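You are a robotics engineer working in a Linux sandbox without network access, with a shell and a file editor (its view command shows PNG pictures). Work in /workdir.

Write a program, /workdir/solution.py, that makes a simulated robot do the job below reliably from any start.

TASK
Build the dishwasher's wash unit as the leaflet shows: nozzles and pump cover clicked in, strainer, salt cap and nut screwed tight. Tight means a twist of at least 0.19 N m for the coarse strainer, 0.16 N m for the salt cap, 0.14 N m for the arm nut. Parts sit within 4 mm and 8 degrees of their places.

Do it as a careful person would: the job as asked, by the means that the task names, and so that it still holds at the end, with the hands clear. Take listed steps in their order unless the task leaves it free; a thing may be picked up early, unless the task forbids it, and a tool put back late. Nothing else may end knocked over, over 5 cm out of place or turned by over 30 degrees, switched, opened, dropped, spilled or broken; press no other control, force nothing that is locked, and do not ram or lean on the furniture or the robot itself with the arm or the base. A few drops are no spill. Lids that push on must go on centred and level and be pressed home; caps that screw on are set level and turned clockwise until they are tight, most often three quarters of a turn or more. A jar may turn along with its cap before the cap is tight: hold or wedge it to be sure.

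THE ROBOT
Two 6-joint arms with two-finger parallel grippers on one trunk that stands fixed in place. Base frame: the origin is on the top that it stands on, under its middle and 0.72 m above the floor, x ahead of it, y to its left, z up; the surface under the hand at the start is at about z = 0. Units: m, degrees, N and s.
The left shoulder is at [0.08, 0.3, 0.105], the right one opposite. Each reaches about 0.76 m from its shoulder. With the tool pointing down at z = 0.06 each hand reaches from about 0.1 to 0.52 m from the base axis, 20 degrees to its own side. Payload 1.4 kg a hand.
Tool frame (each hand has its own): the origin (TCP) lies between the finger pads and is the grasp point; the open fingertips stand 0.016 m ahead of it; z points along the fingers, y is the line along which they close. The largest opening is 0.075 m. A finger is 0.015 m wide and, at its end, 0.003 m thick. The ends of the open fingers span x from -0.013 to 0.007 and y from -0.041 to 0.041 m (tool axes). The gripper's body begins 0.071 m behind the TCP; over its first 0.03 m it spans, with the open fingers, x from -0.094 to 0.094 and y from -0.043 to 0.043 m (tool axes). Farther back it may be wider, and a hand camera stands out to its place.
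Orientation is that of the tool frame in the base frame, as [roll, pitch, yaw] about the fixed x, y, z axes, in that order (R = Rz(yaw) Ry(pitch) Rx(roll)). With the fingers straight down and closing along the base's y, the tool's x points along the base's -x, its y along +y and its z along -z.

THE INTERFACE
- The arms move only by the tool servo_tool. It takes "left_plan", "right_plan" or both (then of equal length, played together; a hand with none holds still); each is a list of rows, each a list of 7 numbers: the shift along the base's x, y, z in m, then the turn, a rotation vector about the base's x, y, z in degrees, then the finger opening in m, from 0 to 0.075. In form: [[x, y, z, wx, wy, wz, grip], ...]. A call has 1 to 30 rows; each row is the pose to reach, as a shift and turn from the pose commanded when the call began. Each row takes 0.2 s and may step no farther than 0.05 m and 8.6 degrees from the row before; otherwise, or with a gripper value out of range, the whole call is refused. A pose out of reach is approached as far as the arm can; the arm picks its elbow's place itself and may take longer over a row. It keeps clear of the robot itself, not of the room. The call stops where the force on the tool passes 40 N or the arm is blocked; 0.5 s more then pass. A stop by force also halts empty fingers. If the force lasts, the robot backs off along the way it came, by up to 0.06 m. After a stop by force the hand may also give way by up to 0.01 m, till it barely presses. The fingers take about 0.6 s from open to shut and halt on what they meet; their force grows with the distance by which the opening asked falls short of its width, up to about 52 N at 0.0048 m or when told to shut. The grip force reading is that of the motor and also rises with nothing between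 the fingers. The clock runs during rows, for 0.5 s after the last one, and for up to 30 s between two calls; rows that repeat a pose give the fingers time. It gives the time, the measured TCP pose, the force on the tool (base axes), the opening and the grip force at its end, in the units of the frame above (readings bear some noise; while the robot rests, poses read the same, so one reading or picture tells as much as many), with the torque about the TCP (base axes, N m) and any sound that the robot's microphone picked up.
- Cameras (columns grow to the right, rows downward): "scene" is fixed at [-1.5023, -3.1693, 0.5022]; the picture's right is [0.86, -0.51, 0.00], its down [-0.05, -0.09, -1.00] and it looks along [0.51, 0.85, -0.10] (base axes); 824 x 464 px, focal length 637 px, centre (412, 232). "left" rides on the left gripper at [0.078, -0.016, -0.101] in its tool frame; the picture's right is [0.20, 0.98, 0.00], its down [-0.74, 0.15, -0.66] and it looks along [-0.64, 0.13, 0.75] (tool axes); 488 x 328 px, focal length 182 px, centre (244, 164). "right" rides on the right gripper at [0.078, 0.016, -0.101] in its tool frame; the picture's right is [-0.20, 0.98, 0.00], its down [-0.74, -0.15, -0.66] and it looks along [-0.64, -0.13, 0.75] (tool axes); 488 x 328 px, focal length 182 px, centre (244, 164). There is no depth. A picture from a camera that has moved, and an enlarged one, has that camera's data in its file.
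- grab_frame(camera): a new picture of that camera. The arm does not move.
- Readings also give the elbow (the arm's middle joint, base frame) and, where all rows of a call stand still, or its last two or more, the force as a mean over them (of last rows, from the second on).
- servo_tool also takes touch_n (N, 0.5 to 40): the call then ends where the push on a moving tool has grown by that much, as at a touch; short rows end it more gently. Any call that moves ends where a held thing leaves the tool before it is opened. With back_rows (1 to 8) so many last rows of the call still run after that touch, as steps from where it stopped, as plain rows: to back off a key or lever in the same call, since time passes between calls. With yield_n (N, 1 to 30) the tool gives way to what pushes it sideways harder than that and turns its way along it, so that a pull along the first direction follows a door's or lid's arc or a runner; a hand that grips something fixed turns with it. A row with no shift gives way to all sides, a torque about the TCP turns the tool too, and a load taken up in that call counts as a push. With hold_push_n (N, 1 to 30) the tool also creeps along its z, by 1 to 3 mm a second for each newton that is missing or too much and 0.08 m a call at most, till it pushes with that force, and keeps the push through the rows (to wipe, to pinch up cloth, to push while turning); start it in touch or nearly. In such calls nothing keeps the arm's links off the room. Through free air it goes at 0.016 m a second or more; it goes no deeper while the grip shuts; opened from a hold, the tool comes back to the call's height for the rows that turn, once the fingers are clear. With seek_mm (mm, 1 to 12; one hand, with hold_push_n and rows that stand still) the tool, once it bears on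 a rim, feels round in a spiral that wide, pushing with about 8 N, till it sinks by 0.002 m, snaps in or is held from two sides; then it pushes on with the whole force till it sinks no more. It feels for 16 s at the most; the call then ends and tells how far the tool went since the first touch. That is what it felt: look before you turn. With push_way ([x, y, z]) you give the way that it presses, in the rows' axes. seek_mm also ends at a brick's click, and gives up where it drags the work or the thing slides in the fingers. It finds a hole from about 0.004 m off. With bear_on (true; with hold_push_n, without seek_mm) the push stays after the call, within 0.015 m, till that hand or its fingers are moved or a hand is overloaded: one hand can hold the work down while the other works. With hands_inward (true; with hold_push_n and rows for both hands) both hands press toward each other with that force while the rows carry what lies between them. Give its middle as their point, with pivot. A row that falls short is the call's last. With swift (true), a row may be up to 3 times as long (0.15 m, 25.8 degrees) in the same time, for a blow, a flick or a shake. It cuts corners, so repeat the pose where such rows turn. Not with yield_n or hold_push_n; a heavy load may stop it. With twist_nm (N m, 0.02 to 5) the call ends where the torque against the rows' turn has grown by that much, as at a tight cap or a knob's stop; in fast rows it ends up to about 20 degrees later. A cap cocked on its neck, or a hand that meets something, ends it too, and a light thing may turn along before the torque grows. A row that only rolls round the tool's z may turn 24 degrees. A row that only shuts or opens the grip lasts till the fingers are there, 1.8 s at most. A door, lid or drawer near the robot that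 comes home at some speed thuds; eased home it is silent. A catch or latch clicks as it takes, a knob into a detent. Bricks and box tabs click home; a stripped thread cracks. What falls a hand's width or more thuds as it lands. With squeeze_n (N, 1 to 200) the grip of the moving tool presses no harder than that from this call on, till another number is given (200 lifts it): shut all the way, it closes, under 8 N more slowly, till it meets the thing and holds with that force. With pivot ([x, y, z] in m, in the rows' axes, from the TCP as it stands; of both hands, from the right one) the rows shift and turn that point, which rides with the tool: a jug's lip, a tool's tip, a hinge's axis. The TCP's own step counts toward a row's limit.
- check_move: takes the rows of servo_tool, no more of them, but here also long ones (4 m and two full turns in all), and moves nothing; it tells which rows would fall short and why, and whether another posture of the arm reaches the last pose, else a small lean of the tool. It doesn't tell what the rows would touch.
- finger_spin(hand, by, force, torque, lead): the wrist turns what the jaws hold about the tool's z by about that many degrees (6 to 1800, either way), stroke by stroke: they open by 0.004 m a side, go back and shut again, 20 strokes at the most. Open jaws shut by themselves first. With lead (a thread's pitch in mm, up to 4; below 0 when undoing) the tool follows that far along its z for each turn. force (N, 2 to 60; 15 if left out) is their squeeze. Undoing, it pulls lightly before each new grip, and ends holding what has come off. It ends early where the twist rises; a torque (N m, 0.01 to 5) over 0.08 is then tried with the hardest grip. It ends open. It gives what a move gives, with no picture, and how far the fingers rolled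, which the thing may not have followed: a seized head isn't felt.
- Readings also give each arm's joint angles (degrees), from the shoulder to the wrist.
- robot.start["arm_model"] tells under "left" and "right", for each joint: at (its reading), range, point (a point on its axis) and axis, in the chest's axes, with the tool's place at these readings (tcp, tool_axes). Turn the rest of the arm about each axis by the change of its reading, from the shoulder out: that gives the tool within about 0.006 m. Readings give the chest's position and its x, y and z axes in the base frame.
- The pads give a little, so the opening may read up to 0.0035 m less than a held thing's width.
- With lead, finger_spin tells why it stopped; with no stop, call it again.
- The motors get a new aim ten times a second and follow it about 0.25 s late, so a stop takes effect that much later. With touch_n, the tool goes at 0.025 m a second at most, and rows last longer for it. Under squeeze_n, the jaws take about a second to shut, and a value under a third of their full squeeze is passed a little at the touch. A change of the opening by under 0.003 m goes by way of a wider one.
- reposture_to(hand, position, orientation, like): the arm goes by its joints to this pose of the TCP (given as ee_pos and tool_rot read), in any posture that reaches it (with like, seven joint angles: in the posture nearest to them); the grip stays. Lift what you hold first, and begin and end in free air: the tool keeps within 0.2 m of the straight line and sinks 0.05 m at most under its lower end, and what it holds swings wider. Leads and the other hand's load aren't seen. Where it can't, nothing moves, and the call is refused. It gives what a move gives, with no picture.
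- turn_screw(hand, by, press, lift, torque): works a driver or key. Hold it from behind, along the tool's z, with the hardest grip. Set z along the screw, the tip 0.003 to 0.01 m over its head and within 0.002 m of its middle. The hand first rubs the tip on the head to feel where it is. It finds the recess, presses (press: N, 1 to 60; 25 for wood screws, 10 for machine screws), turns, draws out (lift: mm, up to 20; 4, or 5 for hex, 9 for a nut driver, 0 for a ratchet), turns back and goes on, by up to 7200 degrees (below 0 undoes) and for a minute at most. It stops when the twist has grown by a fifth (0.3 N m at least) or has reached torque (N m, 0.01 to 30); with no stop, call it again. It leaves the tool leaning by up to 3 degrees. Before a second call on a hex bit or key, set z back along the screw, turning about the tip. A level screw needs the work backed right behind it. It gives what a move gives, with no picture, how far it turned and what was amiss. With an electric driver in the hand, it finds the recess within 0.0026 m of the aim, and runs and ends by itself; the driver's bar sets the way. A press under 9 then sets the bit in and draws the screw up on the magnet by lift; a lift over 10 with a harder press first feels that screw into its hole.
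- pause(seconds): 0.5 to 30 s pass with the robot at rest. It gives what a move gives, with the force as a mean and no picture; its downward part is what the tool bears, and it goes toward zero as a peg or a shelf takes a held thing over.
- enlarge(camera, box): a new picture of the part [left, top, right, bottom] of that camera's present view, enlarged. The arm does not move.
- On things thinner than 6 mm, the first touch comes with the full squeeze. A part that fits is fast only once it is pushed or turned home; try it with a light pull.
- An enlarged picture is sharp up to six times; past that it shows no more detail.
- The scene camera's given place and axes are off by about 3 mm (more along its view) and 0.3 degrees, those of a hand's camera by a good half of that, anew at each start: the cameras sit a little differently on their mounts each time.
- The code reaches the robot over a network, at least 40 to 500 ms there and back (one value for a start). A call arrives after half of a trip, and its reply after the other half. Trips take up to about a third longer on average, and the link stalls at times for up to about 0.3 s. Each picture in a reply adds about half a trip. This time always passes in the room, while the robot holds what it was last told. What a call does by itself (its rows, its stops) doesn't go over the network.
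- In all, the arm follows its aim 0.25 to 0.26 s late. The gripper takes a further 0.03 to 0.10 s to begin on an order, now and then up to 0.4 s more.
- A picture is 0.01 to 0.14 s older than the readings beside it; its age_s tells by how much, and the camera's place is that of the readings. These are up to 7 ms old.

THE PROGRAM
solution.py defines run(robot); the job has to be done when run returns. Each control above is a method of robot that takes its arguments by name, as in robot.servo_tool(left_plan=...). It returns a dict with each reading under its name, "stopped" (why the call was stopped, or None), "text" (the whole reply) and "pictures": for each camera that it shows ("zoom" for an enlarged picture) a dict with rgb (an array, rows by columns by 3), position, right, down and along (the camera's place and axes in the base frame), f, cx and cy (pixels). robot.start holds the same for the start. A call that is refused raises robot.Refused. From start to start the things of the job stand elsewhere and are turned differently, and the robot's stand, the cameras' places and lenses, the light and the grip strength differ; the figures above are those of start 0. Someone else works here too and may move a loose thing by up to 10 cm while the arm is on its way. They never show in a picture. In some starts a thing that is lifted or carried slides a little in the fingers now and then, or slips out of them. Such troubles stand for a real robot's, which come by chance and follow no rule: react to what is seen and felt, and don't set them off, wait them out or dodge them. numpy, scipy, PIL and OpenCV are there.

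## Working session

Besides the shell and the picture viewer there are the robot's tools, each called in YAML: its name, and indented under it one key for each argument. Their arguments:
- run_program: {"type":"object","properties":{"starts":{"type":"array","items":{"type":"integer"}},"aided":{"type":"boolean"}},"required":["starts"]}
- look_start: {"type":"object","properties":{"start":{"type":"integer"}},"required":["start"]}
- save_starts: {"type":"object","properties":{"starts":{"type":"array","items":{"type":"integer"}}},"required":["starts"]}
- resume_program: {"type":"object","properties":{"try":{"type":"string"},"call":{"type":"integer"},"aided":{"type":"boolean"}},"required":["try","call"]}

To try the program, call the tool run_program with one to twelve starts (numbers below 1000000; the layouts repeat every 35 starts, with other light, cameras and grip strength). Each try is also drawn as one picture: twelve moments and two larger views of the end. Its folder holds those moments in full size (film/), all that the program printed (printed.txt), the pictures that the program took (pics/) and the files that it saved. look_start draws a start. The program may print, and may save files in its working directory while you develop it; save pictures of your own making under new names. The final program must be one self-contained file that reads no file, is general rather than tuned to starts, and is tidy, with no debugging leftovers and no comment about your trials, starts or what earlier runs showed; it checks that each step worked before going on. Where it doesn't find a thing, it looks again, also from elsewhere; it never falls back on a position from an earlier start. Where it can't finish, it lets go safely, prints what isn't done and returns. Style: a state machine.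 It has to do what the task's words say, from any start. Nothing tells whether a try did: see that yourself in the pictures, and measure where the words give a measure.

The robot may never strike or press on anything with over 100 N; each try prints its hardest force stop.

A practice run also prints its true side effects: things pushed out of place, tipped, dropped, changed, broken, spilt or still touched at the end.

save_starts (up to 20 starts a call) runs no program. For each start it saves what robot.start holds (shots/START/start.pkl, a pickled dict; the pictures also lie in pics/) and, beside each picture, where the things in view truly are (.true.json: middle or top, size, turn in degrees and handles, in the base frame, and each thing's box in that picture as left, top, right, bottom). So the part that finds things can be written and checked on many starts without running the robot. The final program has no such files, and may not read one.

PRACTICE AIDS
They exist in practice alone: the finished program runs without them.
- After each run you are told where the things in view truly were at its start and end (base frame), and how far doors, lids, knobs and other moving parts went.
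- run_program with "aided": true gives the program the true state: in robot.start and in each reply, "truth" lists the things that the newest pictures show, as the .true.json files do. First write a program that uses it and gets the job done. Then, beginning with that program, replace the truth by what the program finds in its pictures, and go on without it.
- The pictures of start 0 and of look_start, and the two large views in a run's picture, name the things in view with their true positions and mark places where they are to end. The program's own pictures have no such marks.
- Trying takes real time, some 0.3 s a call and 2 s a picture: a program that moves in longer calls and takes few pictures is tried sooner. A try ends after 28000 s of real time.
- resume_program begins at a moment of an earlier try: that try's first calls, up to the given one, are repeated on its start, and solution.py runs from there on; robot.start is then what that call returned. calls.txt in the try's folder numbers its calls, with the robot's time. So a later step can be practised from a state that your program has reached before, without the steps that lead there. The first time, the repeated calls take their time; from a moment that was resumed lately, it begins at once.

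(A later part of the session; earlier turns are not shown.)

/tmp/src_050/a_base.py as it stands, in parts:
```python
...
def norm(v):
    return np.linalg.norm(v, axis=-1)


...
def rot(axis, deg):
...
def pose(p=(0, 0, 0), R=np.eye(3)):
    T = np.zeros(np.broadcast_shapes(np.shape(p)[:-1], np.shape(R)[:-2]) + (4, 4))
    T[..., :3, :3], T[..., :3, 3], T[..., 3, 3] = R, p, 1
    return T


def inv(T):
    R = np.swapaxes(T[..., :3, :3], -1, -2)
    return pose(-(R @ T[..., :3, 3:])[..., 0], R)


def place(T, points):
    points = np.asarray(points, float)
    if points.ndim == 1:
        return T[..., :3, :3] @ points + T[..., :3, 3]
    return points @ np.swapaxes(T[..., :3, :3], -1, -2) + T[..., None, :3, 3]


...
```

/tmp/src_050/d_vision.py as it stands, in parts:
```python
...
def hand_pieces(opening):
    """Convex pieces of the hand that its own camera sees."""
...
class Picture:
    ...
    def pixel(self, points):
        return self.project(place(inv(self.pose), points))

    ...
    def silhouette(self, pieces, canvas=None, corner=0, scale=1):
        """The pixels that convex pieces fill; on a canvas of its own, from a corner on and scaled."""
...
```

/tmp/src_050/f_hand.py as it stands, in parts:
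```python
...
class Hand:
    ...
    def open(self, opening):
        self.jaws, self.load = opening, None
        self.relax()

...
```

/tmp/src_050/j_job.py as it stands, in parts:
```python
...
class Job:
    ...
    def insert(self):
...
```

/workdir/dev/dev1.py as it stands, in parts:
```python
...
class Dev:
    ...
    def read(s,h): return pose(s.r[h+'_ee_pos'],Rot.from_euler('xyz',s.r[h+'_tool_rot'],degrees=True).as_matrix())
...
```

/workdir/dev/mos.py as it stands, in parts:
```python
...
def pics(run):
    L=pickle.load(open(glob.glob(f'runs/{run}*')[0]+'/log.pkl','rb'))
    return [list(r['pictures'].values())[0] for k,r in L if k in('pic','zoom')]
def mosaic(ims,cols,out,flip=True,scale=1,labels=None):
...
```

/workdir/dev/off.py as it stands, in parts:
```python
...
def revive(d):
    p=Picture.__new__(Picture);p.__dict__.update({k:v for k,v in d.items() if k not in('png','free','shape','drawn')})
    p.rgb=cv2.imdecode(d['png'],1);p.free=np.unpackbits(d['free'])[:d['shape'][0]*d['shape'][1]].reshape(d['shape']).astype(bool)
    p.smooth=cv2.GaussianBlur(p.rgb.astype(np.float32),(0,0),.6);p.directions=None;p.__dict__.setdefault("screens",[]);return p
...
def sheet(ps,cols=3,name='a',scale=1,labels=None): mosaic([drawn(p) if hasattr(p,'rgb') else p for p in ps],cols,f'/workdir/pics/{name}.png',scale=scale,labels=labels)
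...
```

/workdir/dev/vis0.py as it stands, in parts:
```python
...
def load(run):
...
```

run_program:
  starts: [216,218,220,221,223,225,227,228,229,230,231,232]

```text
start 216: the program ran to its end; ended at 1209 s after 885 calls; force stops 0; side effects: none; picture: runs/050_start216/film.png
truly, at the start (base frame, m): sump plate middle [0.243, 0.108, 0.062], turned 19.0 degrees; mesh sleeve middle [0.544, 0.559, 0.02], turned 124.0 degrees; arm pillar middle [0.552, 0.282, 0.014], turned 84.0 degrees; bearing ring middle [0.41, -0.179, 0.02], turned -87.0 degrees; wash arm middle [0.498, 0.084, 0.019], turned 86.0 degrees; thrust washer middle [0.414, -0.268, 0.018], turned -87.0 degrees; pump cover middle [0.206, 0.358, 0.017], turned -19.0 degrees; coarse strainer middle [0.351, 0.512, 0.033], turned 63.0 degrees; salt cap middle [0.444, 0.434, 0.019], turned 119.0 degrees; arm nut middle [0.186, -0.092, 0.011], turned 36.0 degrees; spray nozzle middle [0.394, -0.133, 0.019], turned 80.0 degrees; spray nozzle middle [0.421, -0.308, 0.019], turned 124.0 degrees; drive nozzle middle [0.495, -0.255, 0.019], turned 34.0 degrees; spray nozzle middle [0.465, -0.354, 0.011], turned 136.0 degrees; spray nozzle middle [0.5, -0.168, 0.019], turned 133.0 degrees; drive nozzle middle [0.341, -0.374, 0.011], turned -50.0 degrees
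truly, at the end (base frame, m): sump plate middle [0.245, 0.111, 0.062], turned 17.0 degrees; check valve middle [0.301, 0.179, 0.039], turned 50.0 degrees; mesh sleeve middle [0.178, 0.048, 0.042], turned 74.0 degrees; wash arm middle [0.244, 0.111, 0.099], turned -164.0 degrees; thrust washer middle [0.244, 0.111, 0.108], turned -10.0 degrees; pump cover middle [0.159, 0.134, 0.039], turned -95.0 degrees; coarse strainer middle [0.178, 0.048, 0.054], turned 56.0 degrees; salt cap middle [0.335, 0.097, 0.033], turned 162.0 degrees; arm nut middle [0.245, 0.111, 0.121], turned 73.0 degrees; spray nozzle middle [0.364, 0.145, 0.11], turned -40.0 degrees; drive nozzle middle [0.4, 0.156, 0.109], turned 48.0 degrees; tall hoop middle [0.3, -0.49, 0.064], turned -90.0 degrees; low hoop middle [0.3, -0.524, 0.048], turned -90.0 degrees; low hoop middle [0.3, -0.558, 0.048], turned -90.0 degrees; tall hoop middle [0.3, -0.592, 0.064], turned -90.0 degrees; sump board middle [0.38, 0.385, 0.012], turned -90.0 degrees
The wash unit is built.

start 218: the program ran to its end; ended at 1244 s after 836 calls; force stops 0; side effects: none; picture: runs/050_start218/film.png
truly, at the start (base frame, m): sump plate middle [0.215, -0.044, 0.062], turned -169.0 degrees; pump impeller middle [0.43, 0.065, 0.014], turned 21.0 degrees; mesh sleeve middle [0.578, 0.348, 0.02], turned -16.0 degrees; bearing ring middle [0.405, -0.285, 0.02], turned -88.0 degrees; wash arm middle [0.51, -0.017, 0.019], turned -88.0 degrees; thrust washer middle [0.408, -0.375, 0.018], turned -88.0 degrees; pump cover middle [0.375, 0.207, 0.025], turned -43.0 degrees; coarse strainer middle [0.191, 0.338, 0.03], turned 6.0 degrees; salt cap middle [0.374, 0.413, 0.015], turned -130.0 degrees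; arm nut middle [0.148, -0.484, 0.011], turned 71.0 degrees; spray nozzle middle [0.554, -0.27, 0.011], turned 33.0 degrees; spray nozzle middle [0.43, -0.443, 0.011], turned 96.0 degrees; drive nozzle middle [0.441, -0.242, 0.019], turned -38.0 degrees; drive nozzle middle [0.429, -0.034, 0.011], turned -76.0 degrees; sump board middle [0.38, 0.285, 0.012], turned -90.0 degrees; nozzle board middle [0.387, -0.331, 0.01], turned -88.0 degrees
truly, at the end (base frame, m): sump plate middle [0.212, -0.04, 0.062], turned -172.0 degrees; check valve middle [0.145, -0.098, 0.039], turned -128.0 degrees; mesh sleeve middle [0.287, 0.01, 0.042], turned -131.0 degrees; arm pillar middle [0.211, -0.04, 0.053], turned -163.0 degrees; wash arm middle [0.212, -0.04, 0.099], turned -172.0 degrees; thrust washer middle [0.212, -0.04, 0.108], turned 6.0 degrees; pump cover middle [0.293, -0.078, 0.039], turned -75.0 degrees; coarse strainer middle [0.288, 0.011, 0.054], turned 72.0 degrees; salt cap middle [0.125, -0.012, 0.033], turned 54.0 degrees; arm nut middle [0.212, -0.04, 0.121], turned -37.0 degrees; spray nozzle middle [0.164, -0.047, 0.11], turned 69.0 degrees; spray nozzle middle [0.089, -0.059, 0.109], turned 157.0 degrees; spray nozzle middle [0.335, -0.022, 0.109], turned 64.0 degrees; drive nozzle middle [0.052, -0.064, 0.109], turned -162.0 degrees; spray nozzle middle [0.127, -0.053, 0.109], turned -145.0 degrees; spray nozzle middle [0.259, -0.033, 0.109], turned -57.0 degrees
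The wash unit is built.

start 220: the program ran to its end; ended at 1374 s after 933 calls; force stops 0; side effects: none; picture: runs/050_start220/film.png
truly, at the start (base frame, m): sump plate middle [0.307, 0.181, 0.062], turned 175.0 degrees; pump impeller middle [0.43, 0.382, 0.022], turned 28.0 degrees; mesh sleeve middle [0.55, 0.623, 0.02], turned -155.0 degrees; arm pillar middle [0.504, 0.419, 0.039], turned 91.0 degrees; bearing ring middle [0.4, -0.09, 0.02], turned -90.0 degrees; wash arm middle [0.495, 0.17, 0.019], turned -90.0 degrees; thrust washer middle [0.4, -0.18, 0.018], turned -90.0 degrees; coarse strainer middle [0.402, 0.661, 0.03], turned -171.0 degrees; arm nut middle [0.496, -0.188, 0.019], turned -146.0 degrees; spray nozzle middle [0.398, -0.265, 0.011], turned 173.0 degrees; drive nozzle middle [0.473, -0.25, 0.011], turned 113.0 degrees; spray nozzle middle [0.439, -0.119, 0.019], turned -28.0 degrees; tall hoop middle [0.3, -0.39, 0.064], turned -90.0 degrees; cutlery holder middle [0.43, -0.435, 0.051], turned 0.0 degrees; low hoop middle [0.3, -0.424, 0.048], turned -90.0 degrees; arm rest middle [0.495, 0.17, 0.006], turned -90.0 degrees
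truly, at the end (base frame, m): sump plate middle [0.31, 0.185, 0.062], turned 172.0 degrees; check valve middle [0.229, 0.148, 0.039], turned 28.0 degrees; mesh sleeve middle [0.396, 0.213, 0.042], turned 102.0 degrees; wash arm middle [0.309, 0.185, 0.099], turned -10.0 degrees; pump cover middle [0.377, 0.127, 0.039], turned -58.0 degrees; coarse strainer middle [0.396, 0.213, 0.054], turned -92.0 degrees; salt cap middle [0.234, 0.236, 0.033], turned -179.0 degrees; arm nut middle [0.31, 0.185, 0.121], turned -5.0 degrees; spray nozzle middle [0.357, 0.177, 0.11], turned 39.0 degrees; spray nozzle middle [0.394, 0.171, 0.11], turned 118.0 degrees; spray nozzle middle [0.431, 0.164, 0.109], turned 24.0 degrees; drive nozzle middle [0.469, 0.158, 0.109], turned -150.0 degrees; tall hoop middle [0.3, -0.39, 0.064], turned -90.0 degrees; tall hoop middle [0.3, -0.492, 0.064], turned -90.0 degrees; low hoop middle [0.3, -0.424, 0.048], turned -90.0 degrees; low hoop middle [0.3, -0.458, 0.048], turned -90.0 degrees
The wash unit is built.

start 221: the program ran to its end; ended at 1370 s after 917 calls; force stops 0; side effects: none; picture: runs/050_start221/film.png
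truly, at the start (base frame, m): sump plate middle [0.28, -0.041, 0.062], turned -91.0 degrees; check valve middle [0.311, 0.364, 0.023], turned 161.0 degrees; mesh sleeve middle [0.242, 0.323, 0.028], turned 152.0 degrees; arm pillar middle [0.532, 0.266, 0.031], turned 56.0 degrees; bearing ring middle [0.35, -0.29, 0.02], turned -90.0 degrees; wash arm middle [0.445, -0.03, 0.019], turned -90.0 degrees; thrust washer middle [0.35, -0.38, 0.018], turned -90.0 degrees; pump cover middle [0.125, 0.079, 0.017], turned 41.0 degrees; coarse strainer middle [0.433, 0.364, 0.038], turned -177.0 degrees; salt cap middle [0.381, 0.281, 0.019], turned 147.0 degrees; arm nut middle [0.138, -0.386, 0.011], turned 88.0 degrees; drive nozzle middle [0.467, -0.295, 0.011], turned 9.0 degrees; spray nozzle middle [0.321, -0.481, 0.011], turned -30.0 degrees; spray nozzle middle [0.516, -0.341, 0.011], turned -54.0 degrees; sump board middle [0.339, 0.276, 0.012], turned -88.0 degrees; nozzle board middle [0.33, -0.335, 0.01], turned -90.0 degrees
truly, at the end (base frame, m): sump plate middle [0.282, -0.046, 0.062], turned -98.0 degrees; check valve middle [0.318, -0.127, 0.039], turned 139.0 degrees; mesh sleeve middle [0.254, 0.04, 0.042], turned 43.0 degrees; arm pillar middle [0.282, -0.046, 0.053], turned -20.0 degrees; wash arm middle [0.282, -0.047, 0.099], turned -96.0 degrees; thrust washer middle [0.282, -0.047, 0.108], turned 54.0 degrees; pump cover middle [0.34, 0.021, 0.039], turned 47.0 degrees; coarse strainer middle [0.254, 0.04, 0.054], turned -79.0 degrees; salt cap middle [0.23, -0.122, 0.033], turned 168.0 degrees; arm nut middle [0.282, -0.046, 0.121], turned 95.0 degrees; spray nozzle middle [0.269, -0.17, 0.109], turned -79.0 degrees; spray nozzle middle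 [0.294, 0.077, 0.109], turned 73.0 degrees; spray nozzle middle [0.286, 0.001, 0.109], turned -79.0 degrees; drive nozzle middle [0.265, -0.208, 0.109], turned 30.0 degrees; spray nozzle middle [0.29, 0.039, 0.109], turned -10.0 degrees; spray nozzle middle [0.273, -0.132, 0.109], turned -53.0 degrees
The wash unit is built.

start 223: the program ran to its end; ended at 1321 s after 801 calls; force stops 0; side effects: none; picture: runs/050_start223/film.png
truly, at the start (base frame, m): sump plate middle [0.332, -0.127, 0.062], turned -95.0 degrees; mesh sleeve middle [0.473, 0.284, 0.028], turned -67.0 degrees; arm pillar middle [0.217, 0.138, 0.031], turned -10.0 degrees; bearing ring middle [0.417, -0.399, 0.02], turned -92.0 degrees; wash arm middle [0.486, -0.139, 0.019], turned -93.0 degrees; thrust washer middle [0.415, -0.489, 0.018], turned -92.0 degrees; pump cover middle [0.373, 0.284, 0.025], turned -112.0 degrees; coarse strainer middle [0.374, 0.093, 0.038], turned 64.0 degrees; salt cap middle [0.601, 0.089, 0.011], turned 11.0 degrees; arm nut middle [0.205, -0.499, 0.011], turned -12.0 degrees; spray nozzle middle [0.347, -0.55, 0.011], turned 150.0 degrees; spray nozzle middle [0.477, -0.54, 0.019], turned 132.0 degrees; sump board middle [0.38, 0.185, 0.012], turned -90.0 degrees; nozzle board middle [0.396, -0.443, 0.01], turned -92.0 degrees; arm rest middle [0.486, -0.139, 0.006], turned -93.0 degrees; wash unit leaflet middle [0.673, -0.223, 0.133], turned -87.0 degrees
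truly, at the end (base frame, m): sump plate middle [0.33, -0.126, 0.062], turned -97.0 degrees; check valve middle [0.367, -0.207, 0.039], turned 74.0 degrees; mesh sleeve middle [0.3, -0.04, 0.042], turned -170.0 degrees; arm pillar middle [0.33, -0.126, 0.053], turned -47.0 degrees; bearing ring middle [0.33, -0.127, 0.088], turned 8.0 degrees; wash arm middle [0.33, -0.126, 0.099], turned -94.0 degrees; pump cover middle [0.387, -0.058, 0.039], turned -107.0 degrees; coarse strainer middle [0.3, -0.04, 0.054], turned -158.0 degrees; salt cap middle [0.28, -0.203, 0.033], turned -23.0 degrees; spray nozzle middle [0.338, -0.002, 0.109], turned 36.0 degrees; drive nozzle middle [0.34, 0.035, 0.109], turned -56.0 degrees; spray nozzle middle [0.333, -0.078, 0.109], turned -99.0 degrees; spray nozzle middle [0.335, -0.04, 0.109], turned -172.0 degrees; drive nozzle middle [0.319, -0.288, 0.109], turned -18.0 degrees; nozzle board middle [0.396, -0.443, 0.01], turned -92.0 degrees; sump board middle [0.38, 0.185, 0.012], turned -90.0 degrees
The wash unit is built.

start 225: the program ran to its end; ended at 1406 s after 907 calls; force stops 0; side effects: none; picture: runs/050_start225/film.png
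truly, at the start (base frame, m): sump plate middle [0.268, -0.154, 0.062], turned -58.0 degrees; check valve middle [0.489, 0.176, 0.023], turned 51.0 degrees; pump impeller middle [0.392, 0.042, 0.014], turned 3.0 degrees; mesh sleeve middle [0.252, 0.293, 0.024], turned 30.0 degrees; arm pillar middle [0.43, 0.163, 0.039], turned -13.0 degrees; wash arm middle [0.492, -0.125, 0.019], turned -87.0 degrees; thrust washer middle [0.397, -0.479, 0.018], turned -91.0 degrees; pump cover middle [0.18, 0.194, 0.017], turned 152.0 degrees; coarse strainer middle [0.389, 0.374, 0.03], turned 111.0 degrees; arm nut middle [0.386, -0.601, 0.011], turned -80.0 degrees; spray nozzle middle [0.435, -0.556, 0.011], turned 11.0 degrees; spray nozzle middle [0.19, -0.43, 0.011], turned 61.0 degrees; drive nozzle middle [0.2, -0.492, 0.007], turned 80.0 degrees; spray nozzle middle [0.22, -0.365, 0.011], turned 32.0 degrees; spray nozzle middle [0.315, -0.584, 0.011], turned -165.0 degrees; spray nozzle middle [0.52, -0.476, 0.011], turned 70.0 degrees
truly, at the end (base frame, m): sump plate middle [0.268, -0.157, 0.062], turned -59.0 degrees; check valve middle [0.347, -0.197, 0.039], turned 37.0 degrees; mesh sleeve middle [0.191, -0.107, 0.042], turned -79.0 degrees; arm pillar middle [0.267, -0.157, 0.053], turned -18.0 degrees; wash arm middle [0.268, -0.157, 0.099], turned -60.0 degrees; thrust washer middle [0.267, -0.157, 0.108], turned 132.0 degrees; pump cover middle [0.27, -0.068, 0.039], turned 65.0 degrees; coarse strainer middle [0.191, -0.107, 0.054], turned -157.0 degrees; salt cap middle [0.275, -0.248, 0.033], turned 117.0 degrees; arm nut middle [0.268, -0.157, 0.121], turned 151.0 degrees; spray nozzle middle [0.205, -0.05, 0.109], turned 46.0 degrees; spray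 nozzle middle [0.243, -0.115, 0.109], turned 162.0 degrees; drive nozzle middle [0.186, -0.017, 0.11], turned -23.0 degrees; spray nozzle middle [0.224, -0.083, 0.11], turned -91.0 degrees; drive nozzle middle [0.349, -0.296, 0.109], turned 121.0 degrees; nozzle board middle [0.377, -0.434, 0.01], turned -91.0 degrees
The wash unit is built.

start 227: the program ran to its end; ended at 1350 s after 932 calls; force stops 0; side effects: none; picture: runs/050_start227/film.png
truly, at the start (base frame, m): sump plate middle [0.297, 0.08, 0.062], turned -87.0 degrees; check valve middle [0.422, 0.461, 0.023], turned -9.0 degrees; pump impeller middle [0.147, 0.305, 0.014], turned -43.0 degrees; mesh sleeve middle [0.24, 0.376, 0.028], turned 95.0 degrees; arm pillar middle [0.382, 0.283, 0.039], turned -102.0 degrees; bearing ring middle [0.35, -0.19, 0.02], turned -90.0 degrees; wash arm middle [0.447, 0.062, 0.019], turned -92.0 degrees; thrust washer middle [0.35, -0.28, 0.018], turned -90.0 degrees; pump cover middle [0.109, 0.088, 0.017], turned -39.0 degrees; coarse strainer middle [0.338, 0.402, 0.038], turned 128.0 degrees; salt cap middle [0.294, 0.549, 0.011], turned 6.0 degrees; arm nut middle [0.573, -0.195, 0.011], turned 85.0 degrees; spray nozzle middle [0.417, -0.338, 0.011], turned -76.0 degrees; spray nozzle middle [0.215, -0.119, 0.011], turned 114.0 degrees; spray nozzle middle [0.267, -0.353, 0.011], turned -45.0 degrees; drive nozzle middle [0.182, -0.313, 0.011], turned 30.0 degrees
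truly, at the end (base frame, m): sump plate middle [0.297, 0.08, 0.062], turned -88.0 degrees; mesh sleeve middle [0.254, 0.159, 0.042], turned -16.0 degrees; arm pillar middle [0.297, 0.079, 0.053], turned -145.0 degrees; wash arm middle [0.297, 0.08, 0.099], turned -87.0 degrees; thrust washer middle [0.297, 0.08, 0.108], turned 115.0 degrees; pump cover middle [0.342, 0.157, 0.039], turned 72.0 degrees; coarse strainer middle [0.253, 0.16, 0.054], turned -146.0 degrees; salt cap middle [0.26, -0.004, 0.033], turned -16.0 degrees; arm nut middle [0.297, 0.08, 0.121], turned -137.0 degrees; spray nozzle middle [0.299, 0.032, 0.109], turned 147.0 degrees; spray nozzle middle [0.303, -0.044, 0.11], turned 71.0 degrees; spray nozzle middle [0.301, -0.006, 0.11], turned -24.0 degrees; drive nozzle middle [0.289, 0.241, 0.109], turned -141.0 degrees; spray nozzle middle [0.291, 0.203, 0.109], turned -29.0 degrees; spray nozzle middle [0.294, 0.128, 0.109], turned 105.0 degrees; spray nozzle middle [0.292, 0.166, 0.109], turned -130.0 degrees
The wash unit is built.

start 228: the program ran to its end; ended at 1468 s after 886 calls; force stops 0; side effects: none; picture: runs/050_start228/film.png
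truly, at the start (base frame, m): sump plate middle [0.244, -0.006, 0.062], turned -24.0 degrees; check valve middle [0.495, 0.321, 0.023], turned -148.0 degrees; mesh sleeve middle [0.464, 0.399, 0.026], turned 36.0 degrees; arm pillar middle [0.369, 0.329, 0.039], turned -127.0 degrees; bearing ring middle [0.4, -0.29, 0.02], turned -90.0 degrees; wash arm middle [0.472, -0.036, 0.019], turned -95.0 degrees; thrust washer middle [0.4, -0.38, 0.018], turned -90.0 degrees; pump cover middle [0.428, 0.214, 0.025], turned 108.0 degrees; coarse strainer middle [0.334, 0.47, 0.03], turned 123.0 degrees; salt cap middle [0.521, 0.218, 0.015], turned -41.0 degrees; arm nut middle [0.544, -0.399, 0.011], turned -124.0 degrees; spray nozzle middle [0.323, -0.49, 0.007], turned 0.0 degrees; spray nozzle middle [0.336, -0.189, 0.011], turned 108.0 degrees; drive nozzle middle [0.472, -0.403, 0.019], turned -171.0 degrees; spray nozzle middle [0.539, -0.325, 0.011], turned 49.0 degrees; drive nozzle middle [0.302, -0.484, 0.011], turned 73.0 degrees
truly, at the end (base frame, m): sump plate middle [0.244, -0.009, 0.062], turned -27.0 degrees; check valve middle [0.333, -0.001, 0.039], turned 124.0 degrees; mesh sleeve middle [0.153, -0.007, 0.042], turned -115.0 degrees; arm pillar middle [0.244, -0.009, 0.053], turned 172.0 degrees; wash arm middle [0.244, -0.009, 0.099], turned 152.0 degrees; thrust washer middle [0.244, -0.009, 0.108], turned -19.0 degrees; pump cover middle [0.2, 0.068, 0.039], turned 69.0 degrees; coarse strainer middle [0.153, -0.007, 0.054], turned 167.0 degrees; salt cap middle [0.299, -0.082, 0.033], turned -122.0 degrees; arm nut middle [0.244, -0.009, 0.121], turned -15.0 degrees; spray nozzle middle [0.286, -0.031, 0.11], turned 117.0 degrees; spray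 nozzle middle [0.354, -0.067, 0.11], turned 131.0 degrees; spray nozzle middle [0.202, 0.014, 0.109], turned 131.0 degrees; spray nozzle middle [0.32, -0.049, 0.109], turned 131.0 degrees; spray nozzle middle [0.168, 0.031, 0.109], turned 92.0 degrees; spray nozzle middle [0.135, 0.049, 0.11], turned -29.0 degrees
The wash unit is built.

start 229: the program ran to its end; ended at 1364 s after 900 calls; force stops 0; side effects: none; picture: runs/050_start229/film.png
truly, at the start (base frame, m): sump plate middle [0.218, -0.055, 0.062], turned 174.0 degrees; check valve middle [0.436, -0.043, 0.015], turned -121.0 degrees; pump impeller middle [0.428, 0.038, 0.014], turned -114.0 degrees; mesh sleeve middle [0.173, 0.227, 0.02], turned 99.0 degrees; arm pillar middle [0.096, 0.103, 0.031], turned 86.0 degrees; bearing ring middle [0.4, -0.39, 0.02], turned -90.0 degrees; wash arm middle [0.509, -0.118, 0.019], turned -95.0 degrees; thrust washer middle [0.4, -0.48, 0.018], turned -90.0 degrees; pump cover middle [0.57, 0.17, 0.017], turned 148.0 degrees; coarse strainer middle [0.572, 0.333, 0.03], turned -137.0 degrees; salt cap middle [0.44, 0.381, 0.011], turned -78.0 degrees; arm nut middle [0.362, -0.195, 0.011], turned -178.0 degrees; spray nozzle middle [0.423, -0.565, 0.011], turned 177.0 degrees; spray nozzle middle [0.316, -0.239, 0.011], turned 31.0 degrees; drive nozzle middle [0.473, -0.309, 0.011], turned -164.0 degrees; spray nozzle middle [0.456, -0.458, 0.019], turned 133.0 degrees
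truly, at the end (base frame, m): sump plate middle [0.216, -0.045, 0.062], turned 168.0 degrees; check valve middle [0.133, -0.077, 0.039], turned -116.0 degrees; mesh sleeve middle [0.304, -0.023, 0.042], turned 132.0 degrees; bearing ring middle [0.216, -0.045, 0.088], turned 34.0 degrees; wash arm middle [0.216, -0.045, 0.099], turned -174.0 degrees; thrust washer middle [0.216, -0.045, 0.108], turned -178.0 degrees; pump cover middle [0.279, -0.107, 0.039], turned 69.0 degrees; coarse strainer middle [0.304, -0.023, 0.054], turned -40.0 degrees; salt cap middle [0.144, 0.011, 0.033], turned -123.0 degrees; arm nut middle [0.216, -0.045, 0.121], turned -70.0 degrees; spray nozzle middle [0.092, -0.057, 0.11], turned 90.0 degrees; spray nozzle middle [0.168, -0.05, 0.109], turned -3.0 degrees; drive nozzle middle [0.055, -0.061, 0.109], turned 154.0 degrees; drive nozzle middle [0.377, -0.029, 0.109], turned 6.0 degrees; nozzle board middle [0.38, -0.435, 0.01], turned -90.0 degrees; sump board middle [0.38, 0.185, 0.012], turned -90.0 degrees
The wash unit is built.

start 230: the program ran to its end; ended at 1059 s after 910 calls; force stops 0; side effects: none; picture: runs/050_start230/film.png
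truly, at the start (base frame, m): sump plate middle [0.31, -0.13, 0.062], turned -88.0 degrees; check valve middle [0.352, 0.18, 0.023], turned -29.0 degrees; mesh sleeve middle [0.495, 0.281, 0.026], turned -157.0 degrees; arm pillar middle [0.235, 0.338, 0.031], turned 23.0 degrees; wash arm middle [0.485, -0.126, 0.019], turned -91.0 degrees; thrust washer middle [0.413, -0.489, 0.018], turned -89.0 degrees; pump cover middle [0.147, 0.105, 0.017], turned 147.0 degrees; coarse strainer middle [0.407, 0.326, 0.03], turned 86.0 degrees; salt cap middle [0.282, 0.159, 0.019], turned -95.0 degrees; arm nut middle [0.225, -0.561, 0.011], turned -173.0 degrees; spray nozzle middle [0.529, -0.495, 0.011], turned -140.0 degrees; drive nozzle middle [0.419, -0.292, 0.011], turned 179.0 degrees; spray nozzle middle [0.494, -0.428, 0.019], turned -84.0 degrees; spray nozzle middle [0.307, -0.311, 0.011], turned 92.0 degrees; spray nozzle middle [0.191, -0.384, 0.011], turned -71.0 degrees; drive nozzle middle [0.565, -0.451, 0.011], turned -129.0 degrees
truly, at the end (base frame, m): sump plate middle [0.311, -0.132, 0.062], turned -91.0 degrees; arm pillar middle [0.311, -0.133, 0.053], turned -77.0 degrees; bearing ring middle [0.311, -0.133, 0.088], turned 13.0 degrees; wash arm middle [0.311, -0.132, 0.099], turned -91.0 degrees; thrust washer middle [0.311, -0.132, 0.108], turned 110.0 degrees; pump cover middle [0.36, -0.058, 0.039], turned 90.0 degrees; coarse strainer middle [0.272, -0.05, 0.054], turned -160.0 degrees; salt cap middle [0.27, -0.214, 0.033], turned -45.0 degrees; arm nut middle [0.311, -0.132, 0.121], turned 16.0 degrees; spray nozzle middle [0.31, -0.218, 0.109], turned -158.0 degrees; spray nozzle middle [0.309, -0.256, 0.109], turned -52.0 degrees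; spray nozzle middle [0.313, -0.008, 0.109], turned -6.0 degrees; spray nozzle middle [0.31, -0.18, 0.109], turned 13.0 degrees; drive nozzle middle [0.313, 0.03, 0.109], turned -74.0 degrees; nozzle board middle [0.392, -0.444, 0.01], turned -89.0 degrees; sump board middle [0.382, 0.187, 0.012], turned -90.0 degrees
The wash unit is built.

start 231: the program ran to its end; ended at 1279 s after 842 calls; force stops 0; side effects: none; picture: runs/050_start231/film.png
truly, at the start (base frame, m): sump plate middle [0.292, -0.065, 0.062], turned 178.0 degrees; check valve middle [0.375, 0.166, 0.023], turned 42.0 degrees; pump impeller middle [0.285, 0.446, 0.014], turned -146.0 degrees; mesh sleeve middle [0.122, 0.117, 0.024], turned 46.0 degrees; arm pillar middle [0.317, 0.149, 0.039], turned -105.0 degrees; bearing ring middle [0.4, -0.29, 0.02], turned -90.0 degrees; wash arm middle [0.493, -0.003, 0.019], turned -88.0 degrees; thrust washer middle [0.4, -0.38, 0.018], turned -90.0 degrees; pump cover middle [0.486, 0.351, 0.017], turned -107.0 degrees; coarse strainer middle [0.383, 0.242, 0.038], turned -82.0 degrees; arm nut middle [0.512, -0.329, 0.016], turned 29.0 degrees; spray nozzle middle [0.294, -0.423, 0.019], turned 82.0 degrees; drive nozzle middle [0.568, -0.337, 0.011], turned 149.0 degrees; spray nozzle middle [0.46, -0.241, 0.019], turned 52.0 degrees; spray nozzle middle [0.404, -0.447, 0.011], turned -67.0 degrees; drive nozzle middle [0.416, -0.22, 0.011], turned 165.0 degrees
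truly, at the end (base frame, m): sump plate middle [0.29, -0.059, 0.062], turned 174.0 degrees; mesh sleeve middle [0.376, -0.029, 0.042], turned -60.0 degrees; arm pillar middle [0.29, -0.059, 0.053], turned -109.0 degrees; wash arm middle [0.291, -0.059, 0.099], turned -6.0 degrees; thrust washer middle [0.291, -0.059, 0.108], turned -17.0 degrees; pump cover middle [0.36, -0.115, 0.039], turned -118.0 degrees; coarse strainer middle [0.376, -0.028, 0.054], turned -97.0 degrees; salt cap middle [0.213, -0.011, 0.033], turned -20.0 degrees; arm nut middle [0.29, -0.059, 0.121], turned -164.0 degrees; spray nozzle middle [0.338, -0.064, 0.109], turned -171.0 degrees; spray nozzle middle [0.414, -0.071, 0.109], turned 62.0 degrees; drive nozzle middle [0.452, -0.075, 0.11], turned 153.0 degrees; spray nozzle middle [0.205, -0.051, 0.109], turned 100.0 degrees; drive nozzle middle [0.129, -0.044, 0.109], turned -132.0 degrees; tall hoop middle [0.3, -0.59, 0.064], turned -90.0 degrees; nozzle board middle [0.38, -0.335, 0.01], turned -90.0 degrees
The wash unit is built.

start 232: the program ran to its end; ended at 1452 s after 881 calls; force stops 0; side effects: none; picture: runs/050_start232/film.png
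truly, at the start (base frame, m): sump plate middle [0.347, 0.009, 0.062], turned -88.0 degrees; check valve middle [0.411, 0.355, 0.023], turned -41.0 degrees; arm pillar middle [0.233, 0.312, 0.031], turned 51.0 degrees; bearing ring middle [0.4, -0.29, 0.02], turned -90.0 degrees; wash arm middle [0.51, -0.021, 0.019], turned -88.0 degrees; thrust washer middle [0.4, -0.38, 0.018], turned -90.0 degrees; pump cover middle [0.194, 0.164, 0.017], turned 94.0 degrees; coarse strainer middle [0.393, 0.248, 0.038], turned 20.0 degrees; salt cap middle [0.456, 0.49, 0.011], turned 101.0 degrees; arm nut middle [0.467, -0.42, 0.019], turned -91.0 degrees; spray nozzle middle [0.432, -0.466, 0.011], turned -11.0 degrees; spray nozzle middle [0.358, -0.193, 0.007], turned -15.0 degrees; spray nozzle middle [0.463, -0.279, 0.019], turned -179.0 degrees; sump board middle [0.4, 0.281, 0.012], turned -91.0 degrees; nozzle board middle [0.38, -0.335, 0.01], turned -90.0 degrees; tall hoop middle [0.3, -0.59, 0.064], turned -90.0 degrees
truly, at the end (base frame, m): sump plate middle [0.344, 0.011, 0.062], turned -91.0 degrees; check valve middle [0.39, -0.064, 0.039], turned -41.0 degrees; mesh sleeve middle [0.305, 0.093, 0.042], turned -103.0 degrees; arm pillar middle [0.344, 0.012, 0.053], turned -42.0 degrees; wash arm middle [0.344, 0.012, 0.099], turned -90.0 degrees; thrust washer middle [0.344, 0.011, 0.108], turned 116.0 degrees; pump cover middle [0.393, 0.086, 0.039], turned 80.0 degrees; coarse strainer middle [0.305, 0.094, 0.054], turned 138.0 degrees; salt cap middle [0.303, -0.07, 0.033], turned 73.0 degrees; arm nut middle [0.344, 0.011, 0.121], turned -5.0 degrees; spray nozzle middle [0.343, 0.06, 0.109], turned -1.0 degrees; spray nozzle middle [0.343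, 0.136, 0.109], turned -11.0 degrees; drive nozzle middle [0.345, -0.15, 0.109], turned -65.0 degrees; spray nozzle middle [0.343, 0.097, 0.109], turned -110.0 degrees; spray nozzle middle [0.345, -0.112, 0.109], turned -152.0 degrees; spray nozzle middle [0.345, -0.074, 0.109], turned 154.0 degrees
The wash unit is built.
```

View /workdir/runs/050_start229/film.png

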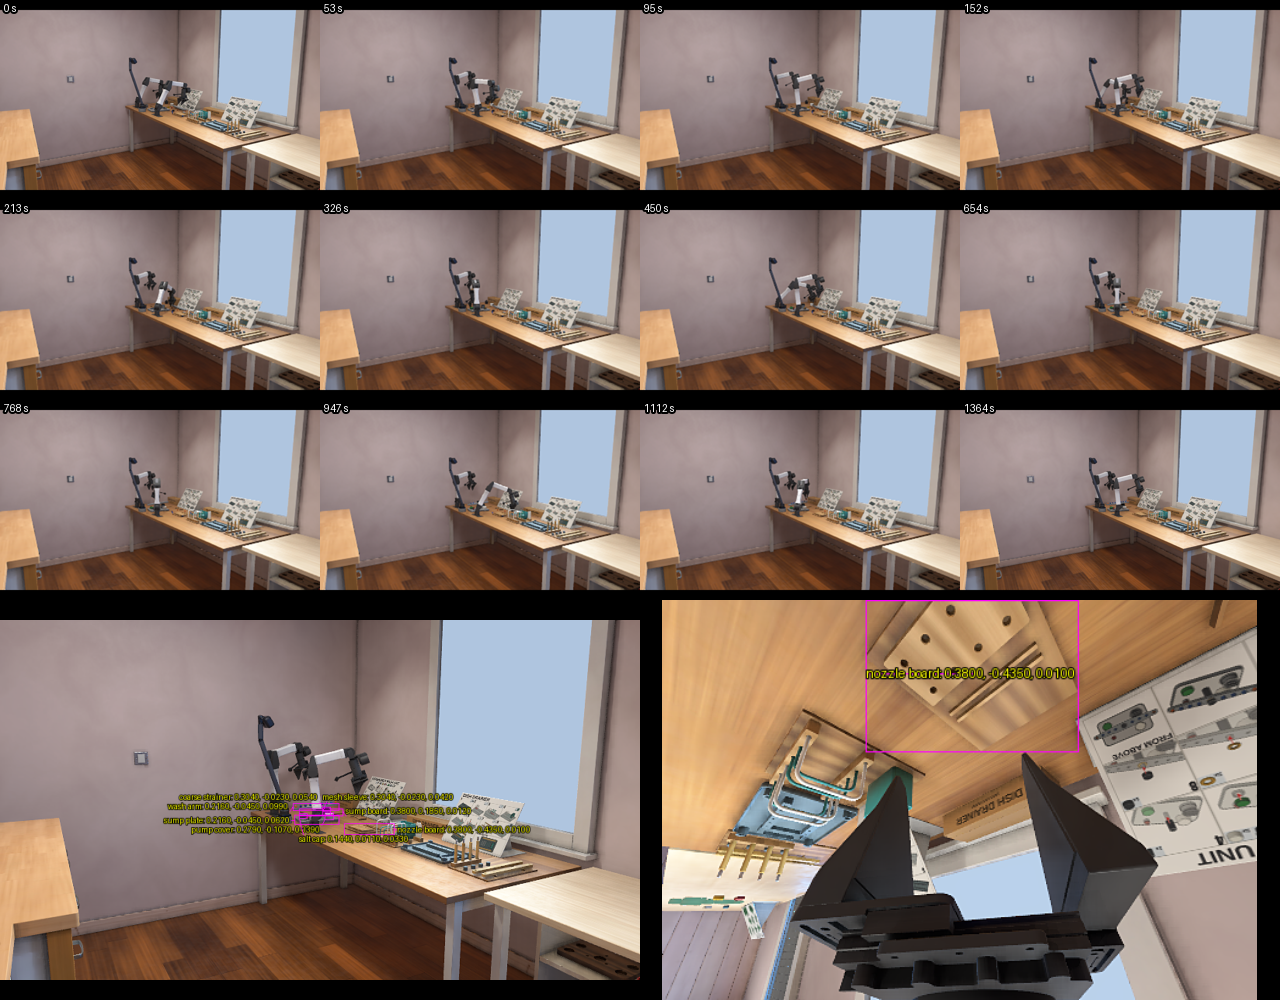

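```bash
cd /workdir; ls runs/050_start229 runs/050_start229/film; ls runs/050_start229/pics | wc -l; ls runs/050_start229/pics | tail -5; tail -22 runs/050_start229/calls.txt | cut -c1-220
```

```text
runs/050_start229:
calls.txt
film
film.png
pics
printed.txt
solution.py

runs/050_start229/film:
00_0s.png
01_53s.png
02_95s.png
03_152s.png
04_213s.png
05_326s.png
06_450s.png
07_654s.png
08_768s.png
09_947s.png
10_1112s.png
11_1364s.png
520
959_right.png
960_zoom.json
960_zoom.png
961_zoom.json
961_zoom.png
879 1335.7 s enlarge
880 1337.1 s servo_tool
881 1337.5 s grab_frame
882 1338.0 s enlarge
883 1338.6 s enlarge
884 1340.0 s servo_tool
885 1341.0 s servo_tool
886 1342.7 s servo_tool
887 1344.1 s servo_tool
888 1345.6 s servo_tool
889 1347.2 s servo_tool
890 1348.8 s servo_tool
891 1350.5 s servo_tool
892 1352.2 s servo_tool
893 1353.8 s servo_tool
894 1355.6 s servo_tool
895 1356.8 s servo_tool
896 1358.5 s servo_tool
897 1358.8 s grab_frame
898 1359.3 s enlarge
899 1359.8 s enlarge
900 1363.8 s servo_tool
```

```bash
cd /workdir && export OMP_NUM_THREADS=1; cat > /tmp/e.py <<'E'
import glob,sys,cv2,os
sys.path.insert(0,'dev');from mos import mosaic
ims=[];L=[]
for d in sorted(glob.glob('runs/%s_start*'%sys.argv[1])):
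    fs=sorted(glob.glob(d+'/pics/*_left.png')+glob.glob(d+'/pics/*_right.png'),key=lambda f:int(os.path.basename(f).split('_')[0]))
    ims.append(cv2.imread(fs[-1])[...,::-1].copy());L.append(d[-3:])
mosaic(ims,3,'pics/a.png',scale=1.15,labels=L)
E
python /tmp/e.py 050; ls runs/050_start229/pics | grep -E "right.png|left.png" | sort -n | tr '\n' ' ' | sed 's/.png//g'
```

```text
000_left 000_right 005_left 007_left 010_left 012_left 015_left 019_right 021_right 024_right 026_right 029_right 031_right 034_right 036_right 039_right 041_right 044_left 046_left 049_left 051_left 054_left 056_left 114_left 124_left 150_right 160_right 177_right 189_right 205_left 220_right 265_right 280_left 295_right 319_right 335_left 347_left 365_right 380_right 394_right 406_right 413_right 420_right 423_right 426_right 436_right 450_right 461_right 475_right 487_right 567_right 582_right 596_right 607_right 622_right 634_right 638_right 651_right 671_right 684_right 701_right 714_right 730_right 742_right 756_right 770_right 787_right 804_right 808_right 823_right 903_right 919_right 923_right 939_right 943_right 959_right 
```

View /workdir/pics/a.png

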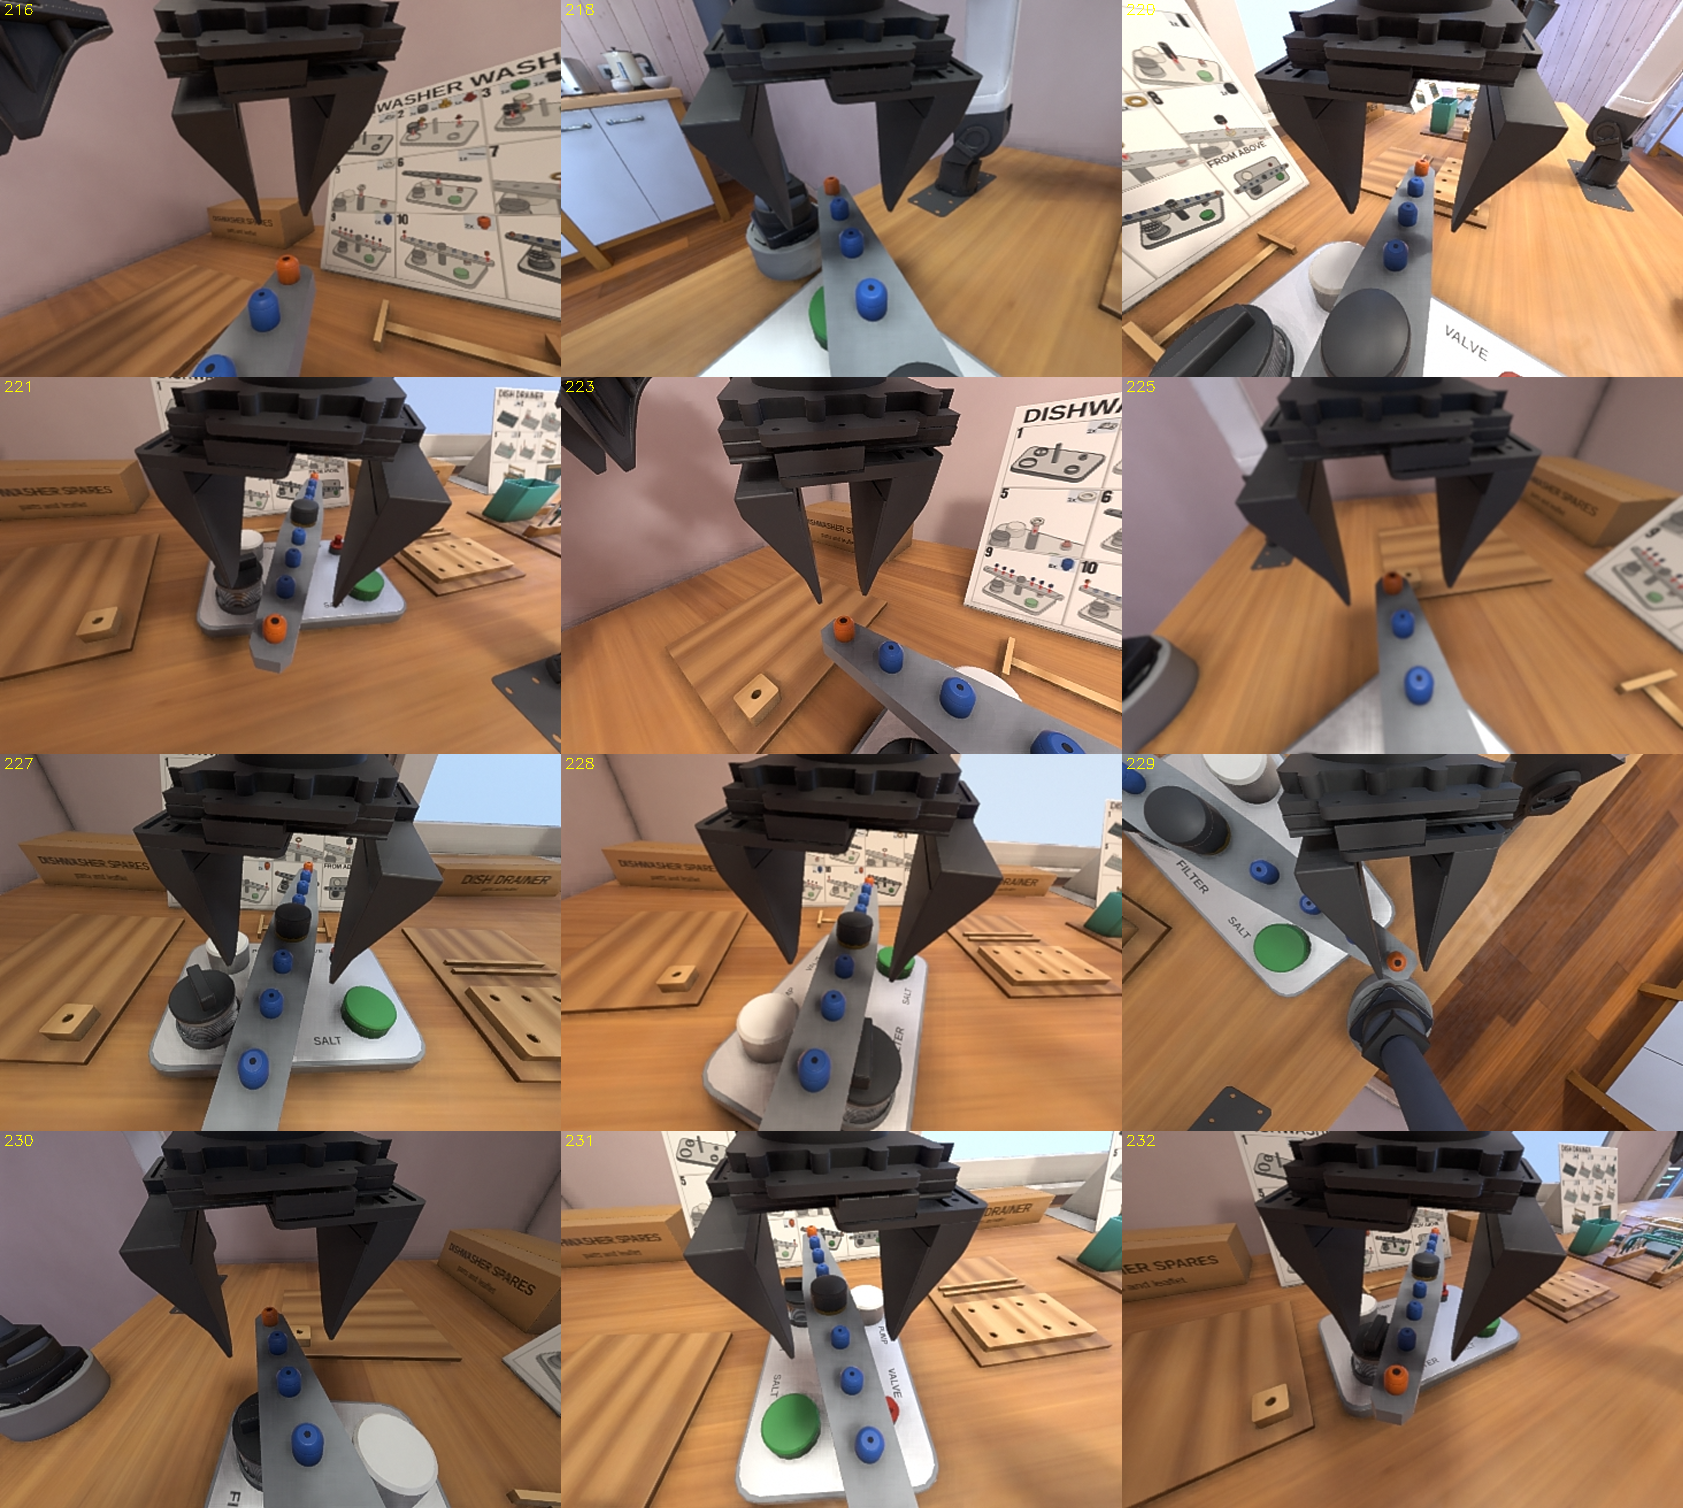

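```bash
cd /workdir && export OMP_NUM_THREADS=1; ls runs | grep -E "^04[34689]" | awk -F'start' '{n=$2%35; if(n==19||n==8||n==34||n==18) printf "%s ",$0}'; cat > /tmp/tr.py <<'E'
exec(open('dev/off.py').read())
best=[]
for run in [d.split('/')[1] for d in glob.glob('runs/04[34689]_start*') if int(d.split('start')[1])%35 in(19,8,34,25)]:
    for d in pickle.load(open('runs/'+run+'/pics.pkl','rb')):
        if d['f']>200 or d['call']<60: continue
        Q=place(inv(d['pose']),np.array([0,0,100.]));u=d['centre']+d['f']*Q[:2]/max(Q[2],1)
        if Q[2]>50 and 30<u[0]<458 and 40<u[1]<290:
            p=revive(d);pts=np.array([(x,y,z) for x in(-40,40) for y in(-40,40) for z in(20,100,130)],float)
            m=p.silhouette([place(p.tool,s) for s in hand_pieces(40)]);uu=p.pixel(pts).astype(int).clip(0,[487,327])
            if m[uu[:,1],uu[:,0]].sum()<2: best.append((norm(Q),run,d['call'],p))
best.sort(key=lambda e:e[0]);ims=[];L=[];eyes=[]
for n,run,c,p in best:
    e=p.pose[:3,3]
    if any(norm(e-o)<70 for o in eyes) or len(ims)>5: continue
    eyes.append(e);print(run,c,e.round())
    u=p.pixel(np.array([0,0,80.]));s=480/(220*p.f/n*1.3);M=np.c_[s*np.eye(2),240-s*u];im=cv2.warpAffine(p.rgb,M,(480,480),flags=cv2.INTER_CUBIC);im=(255*(im/255)**.6).astype(np.uint8)
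    for x,r,z,col in((0,56,0,(0,255,0)),(0,56,85,(0,255,0)),(0,40,92,(255,0,0)),(-15,30,106,(255,255,0))):
        for v in p.pixel(rot(2,np.arange(0,360,8.))@[r,0,0]+[x,0,z])@M[:,:2].T+M[:,2]: cv2.circle(im,(int(v[0]),int(v[1])),1,col,-1)
    ims.append(im);L.append('%s %d'%(run[-6:],c))
sheet(ims,3,labels=L)
E
python /tmp/tr.py
```

```text
044_start43 046_start104 046_start88 046_start89 049_start174 044_start43 743 [ 47. 146. 211.]
046_start89 816 [ 70. -40. 275.]
043_start60 766 [ 30. 109. 271.]
049_start174 291 [190.  78. 137.]
046_start89 521 [  80. -151.  233.]
049_start174 818 [  -1. -164.  252.]
```

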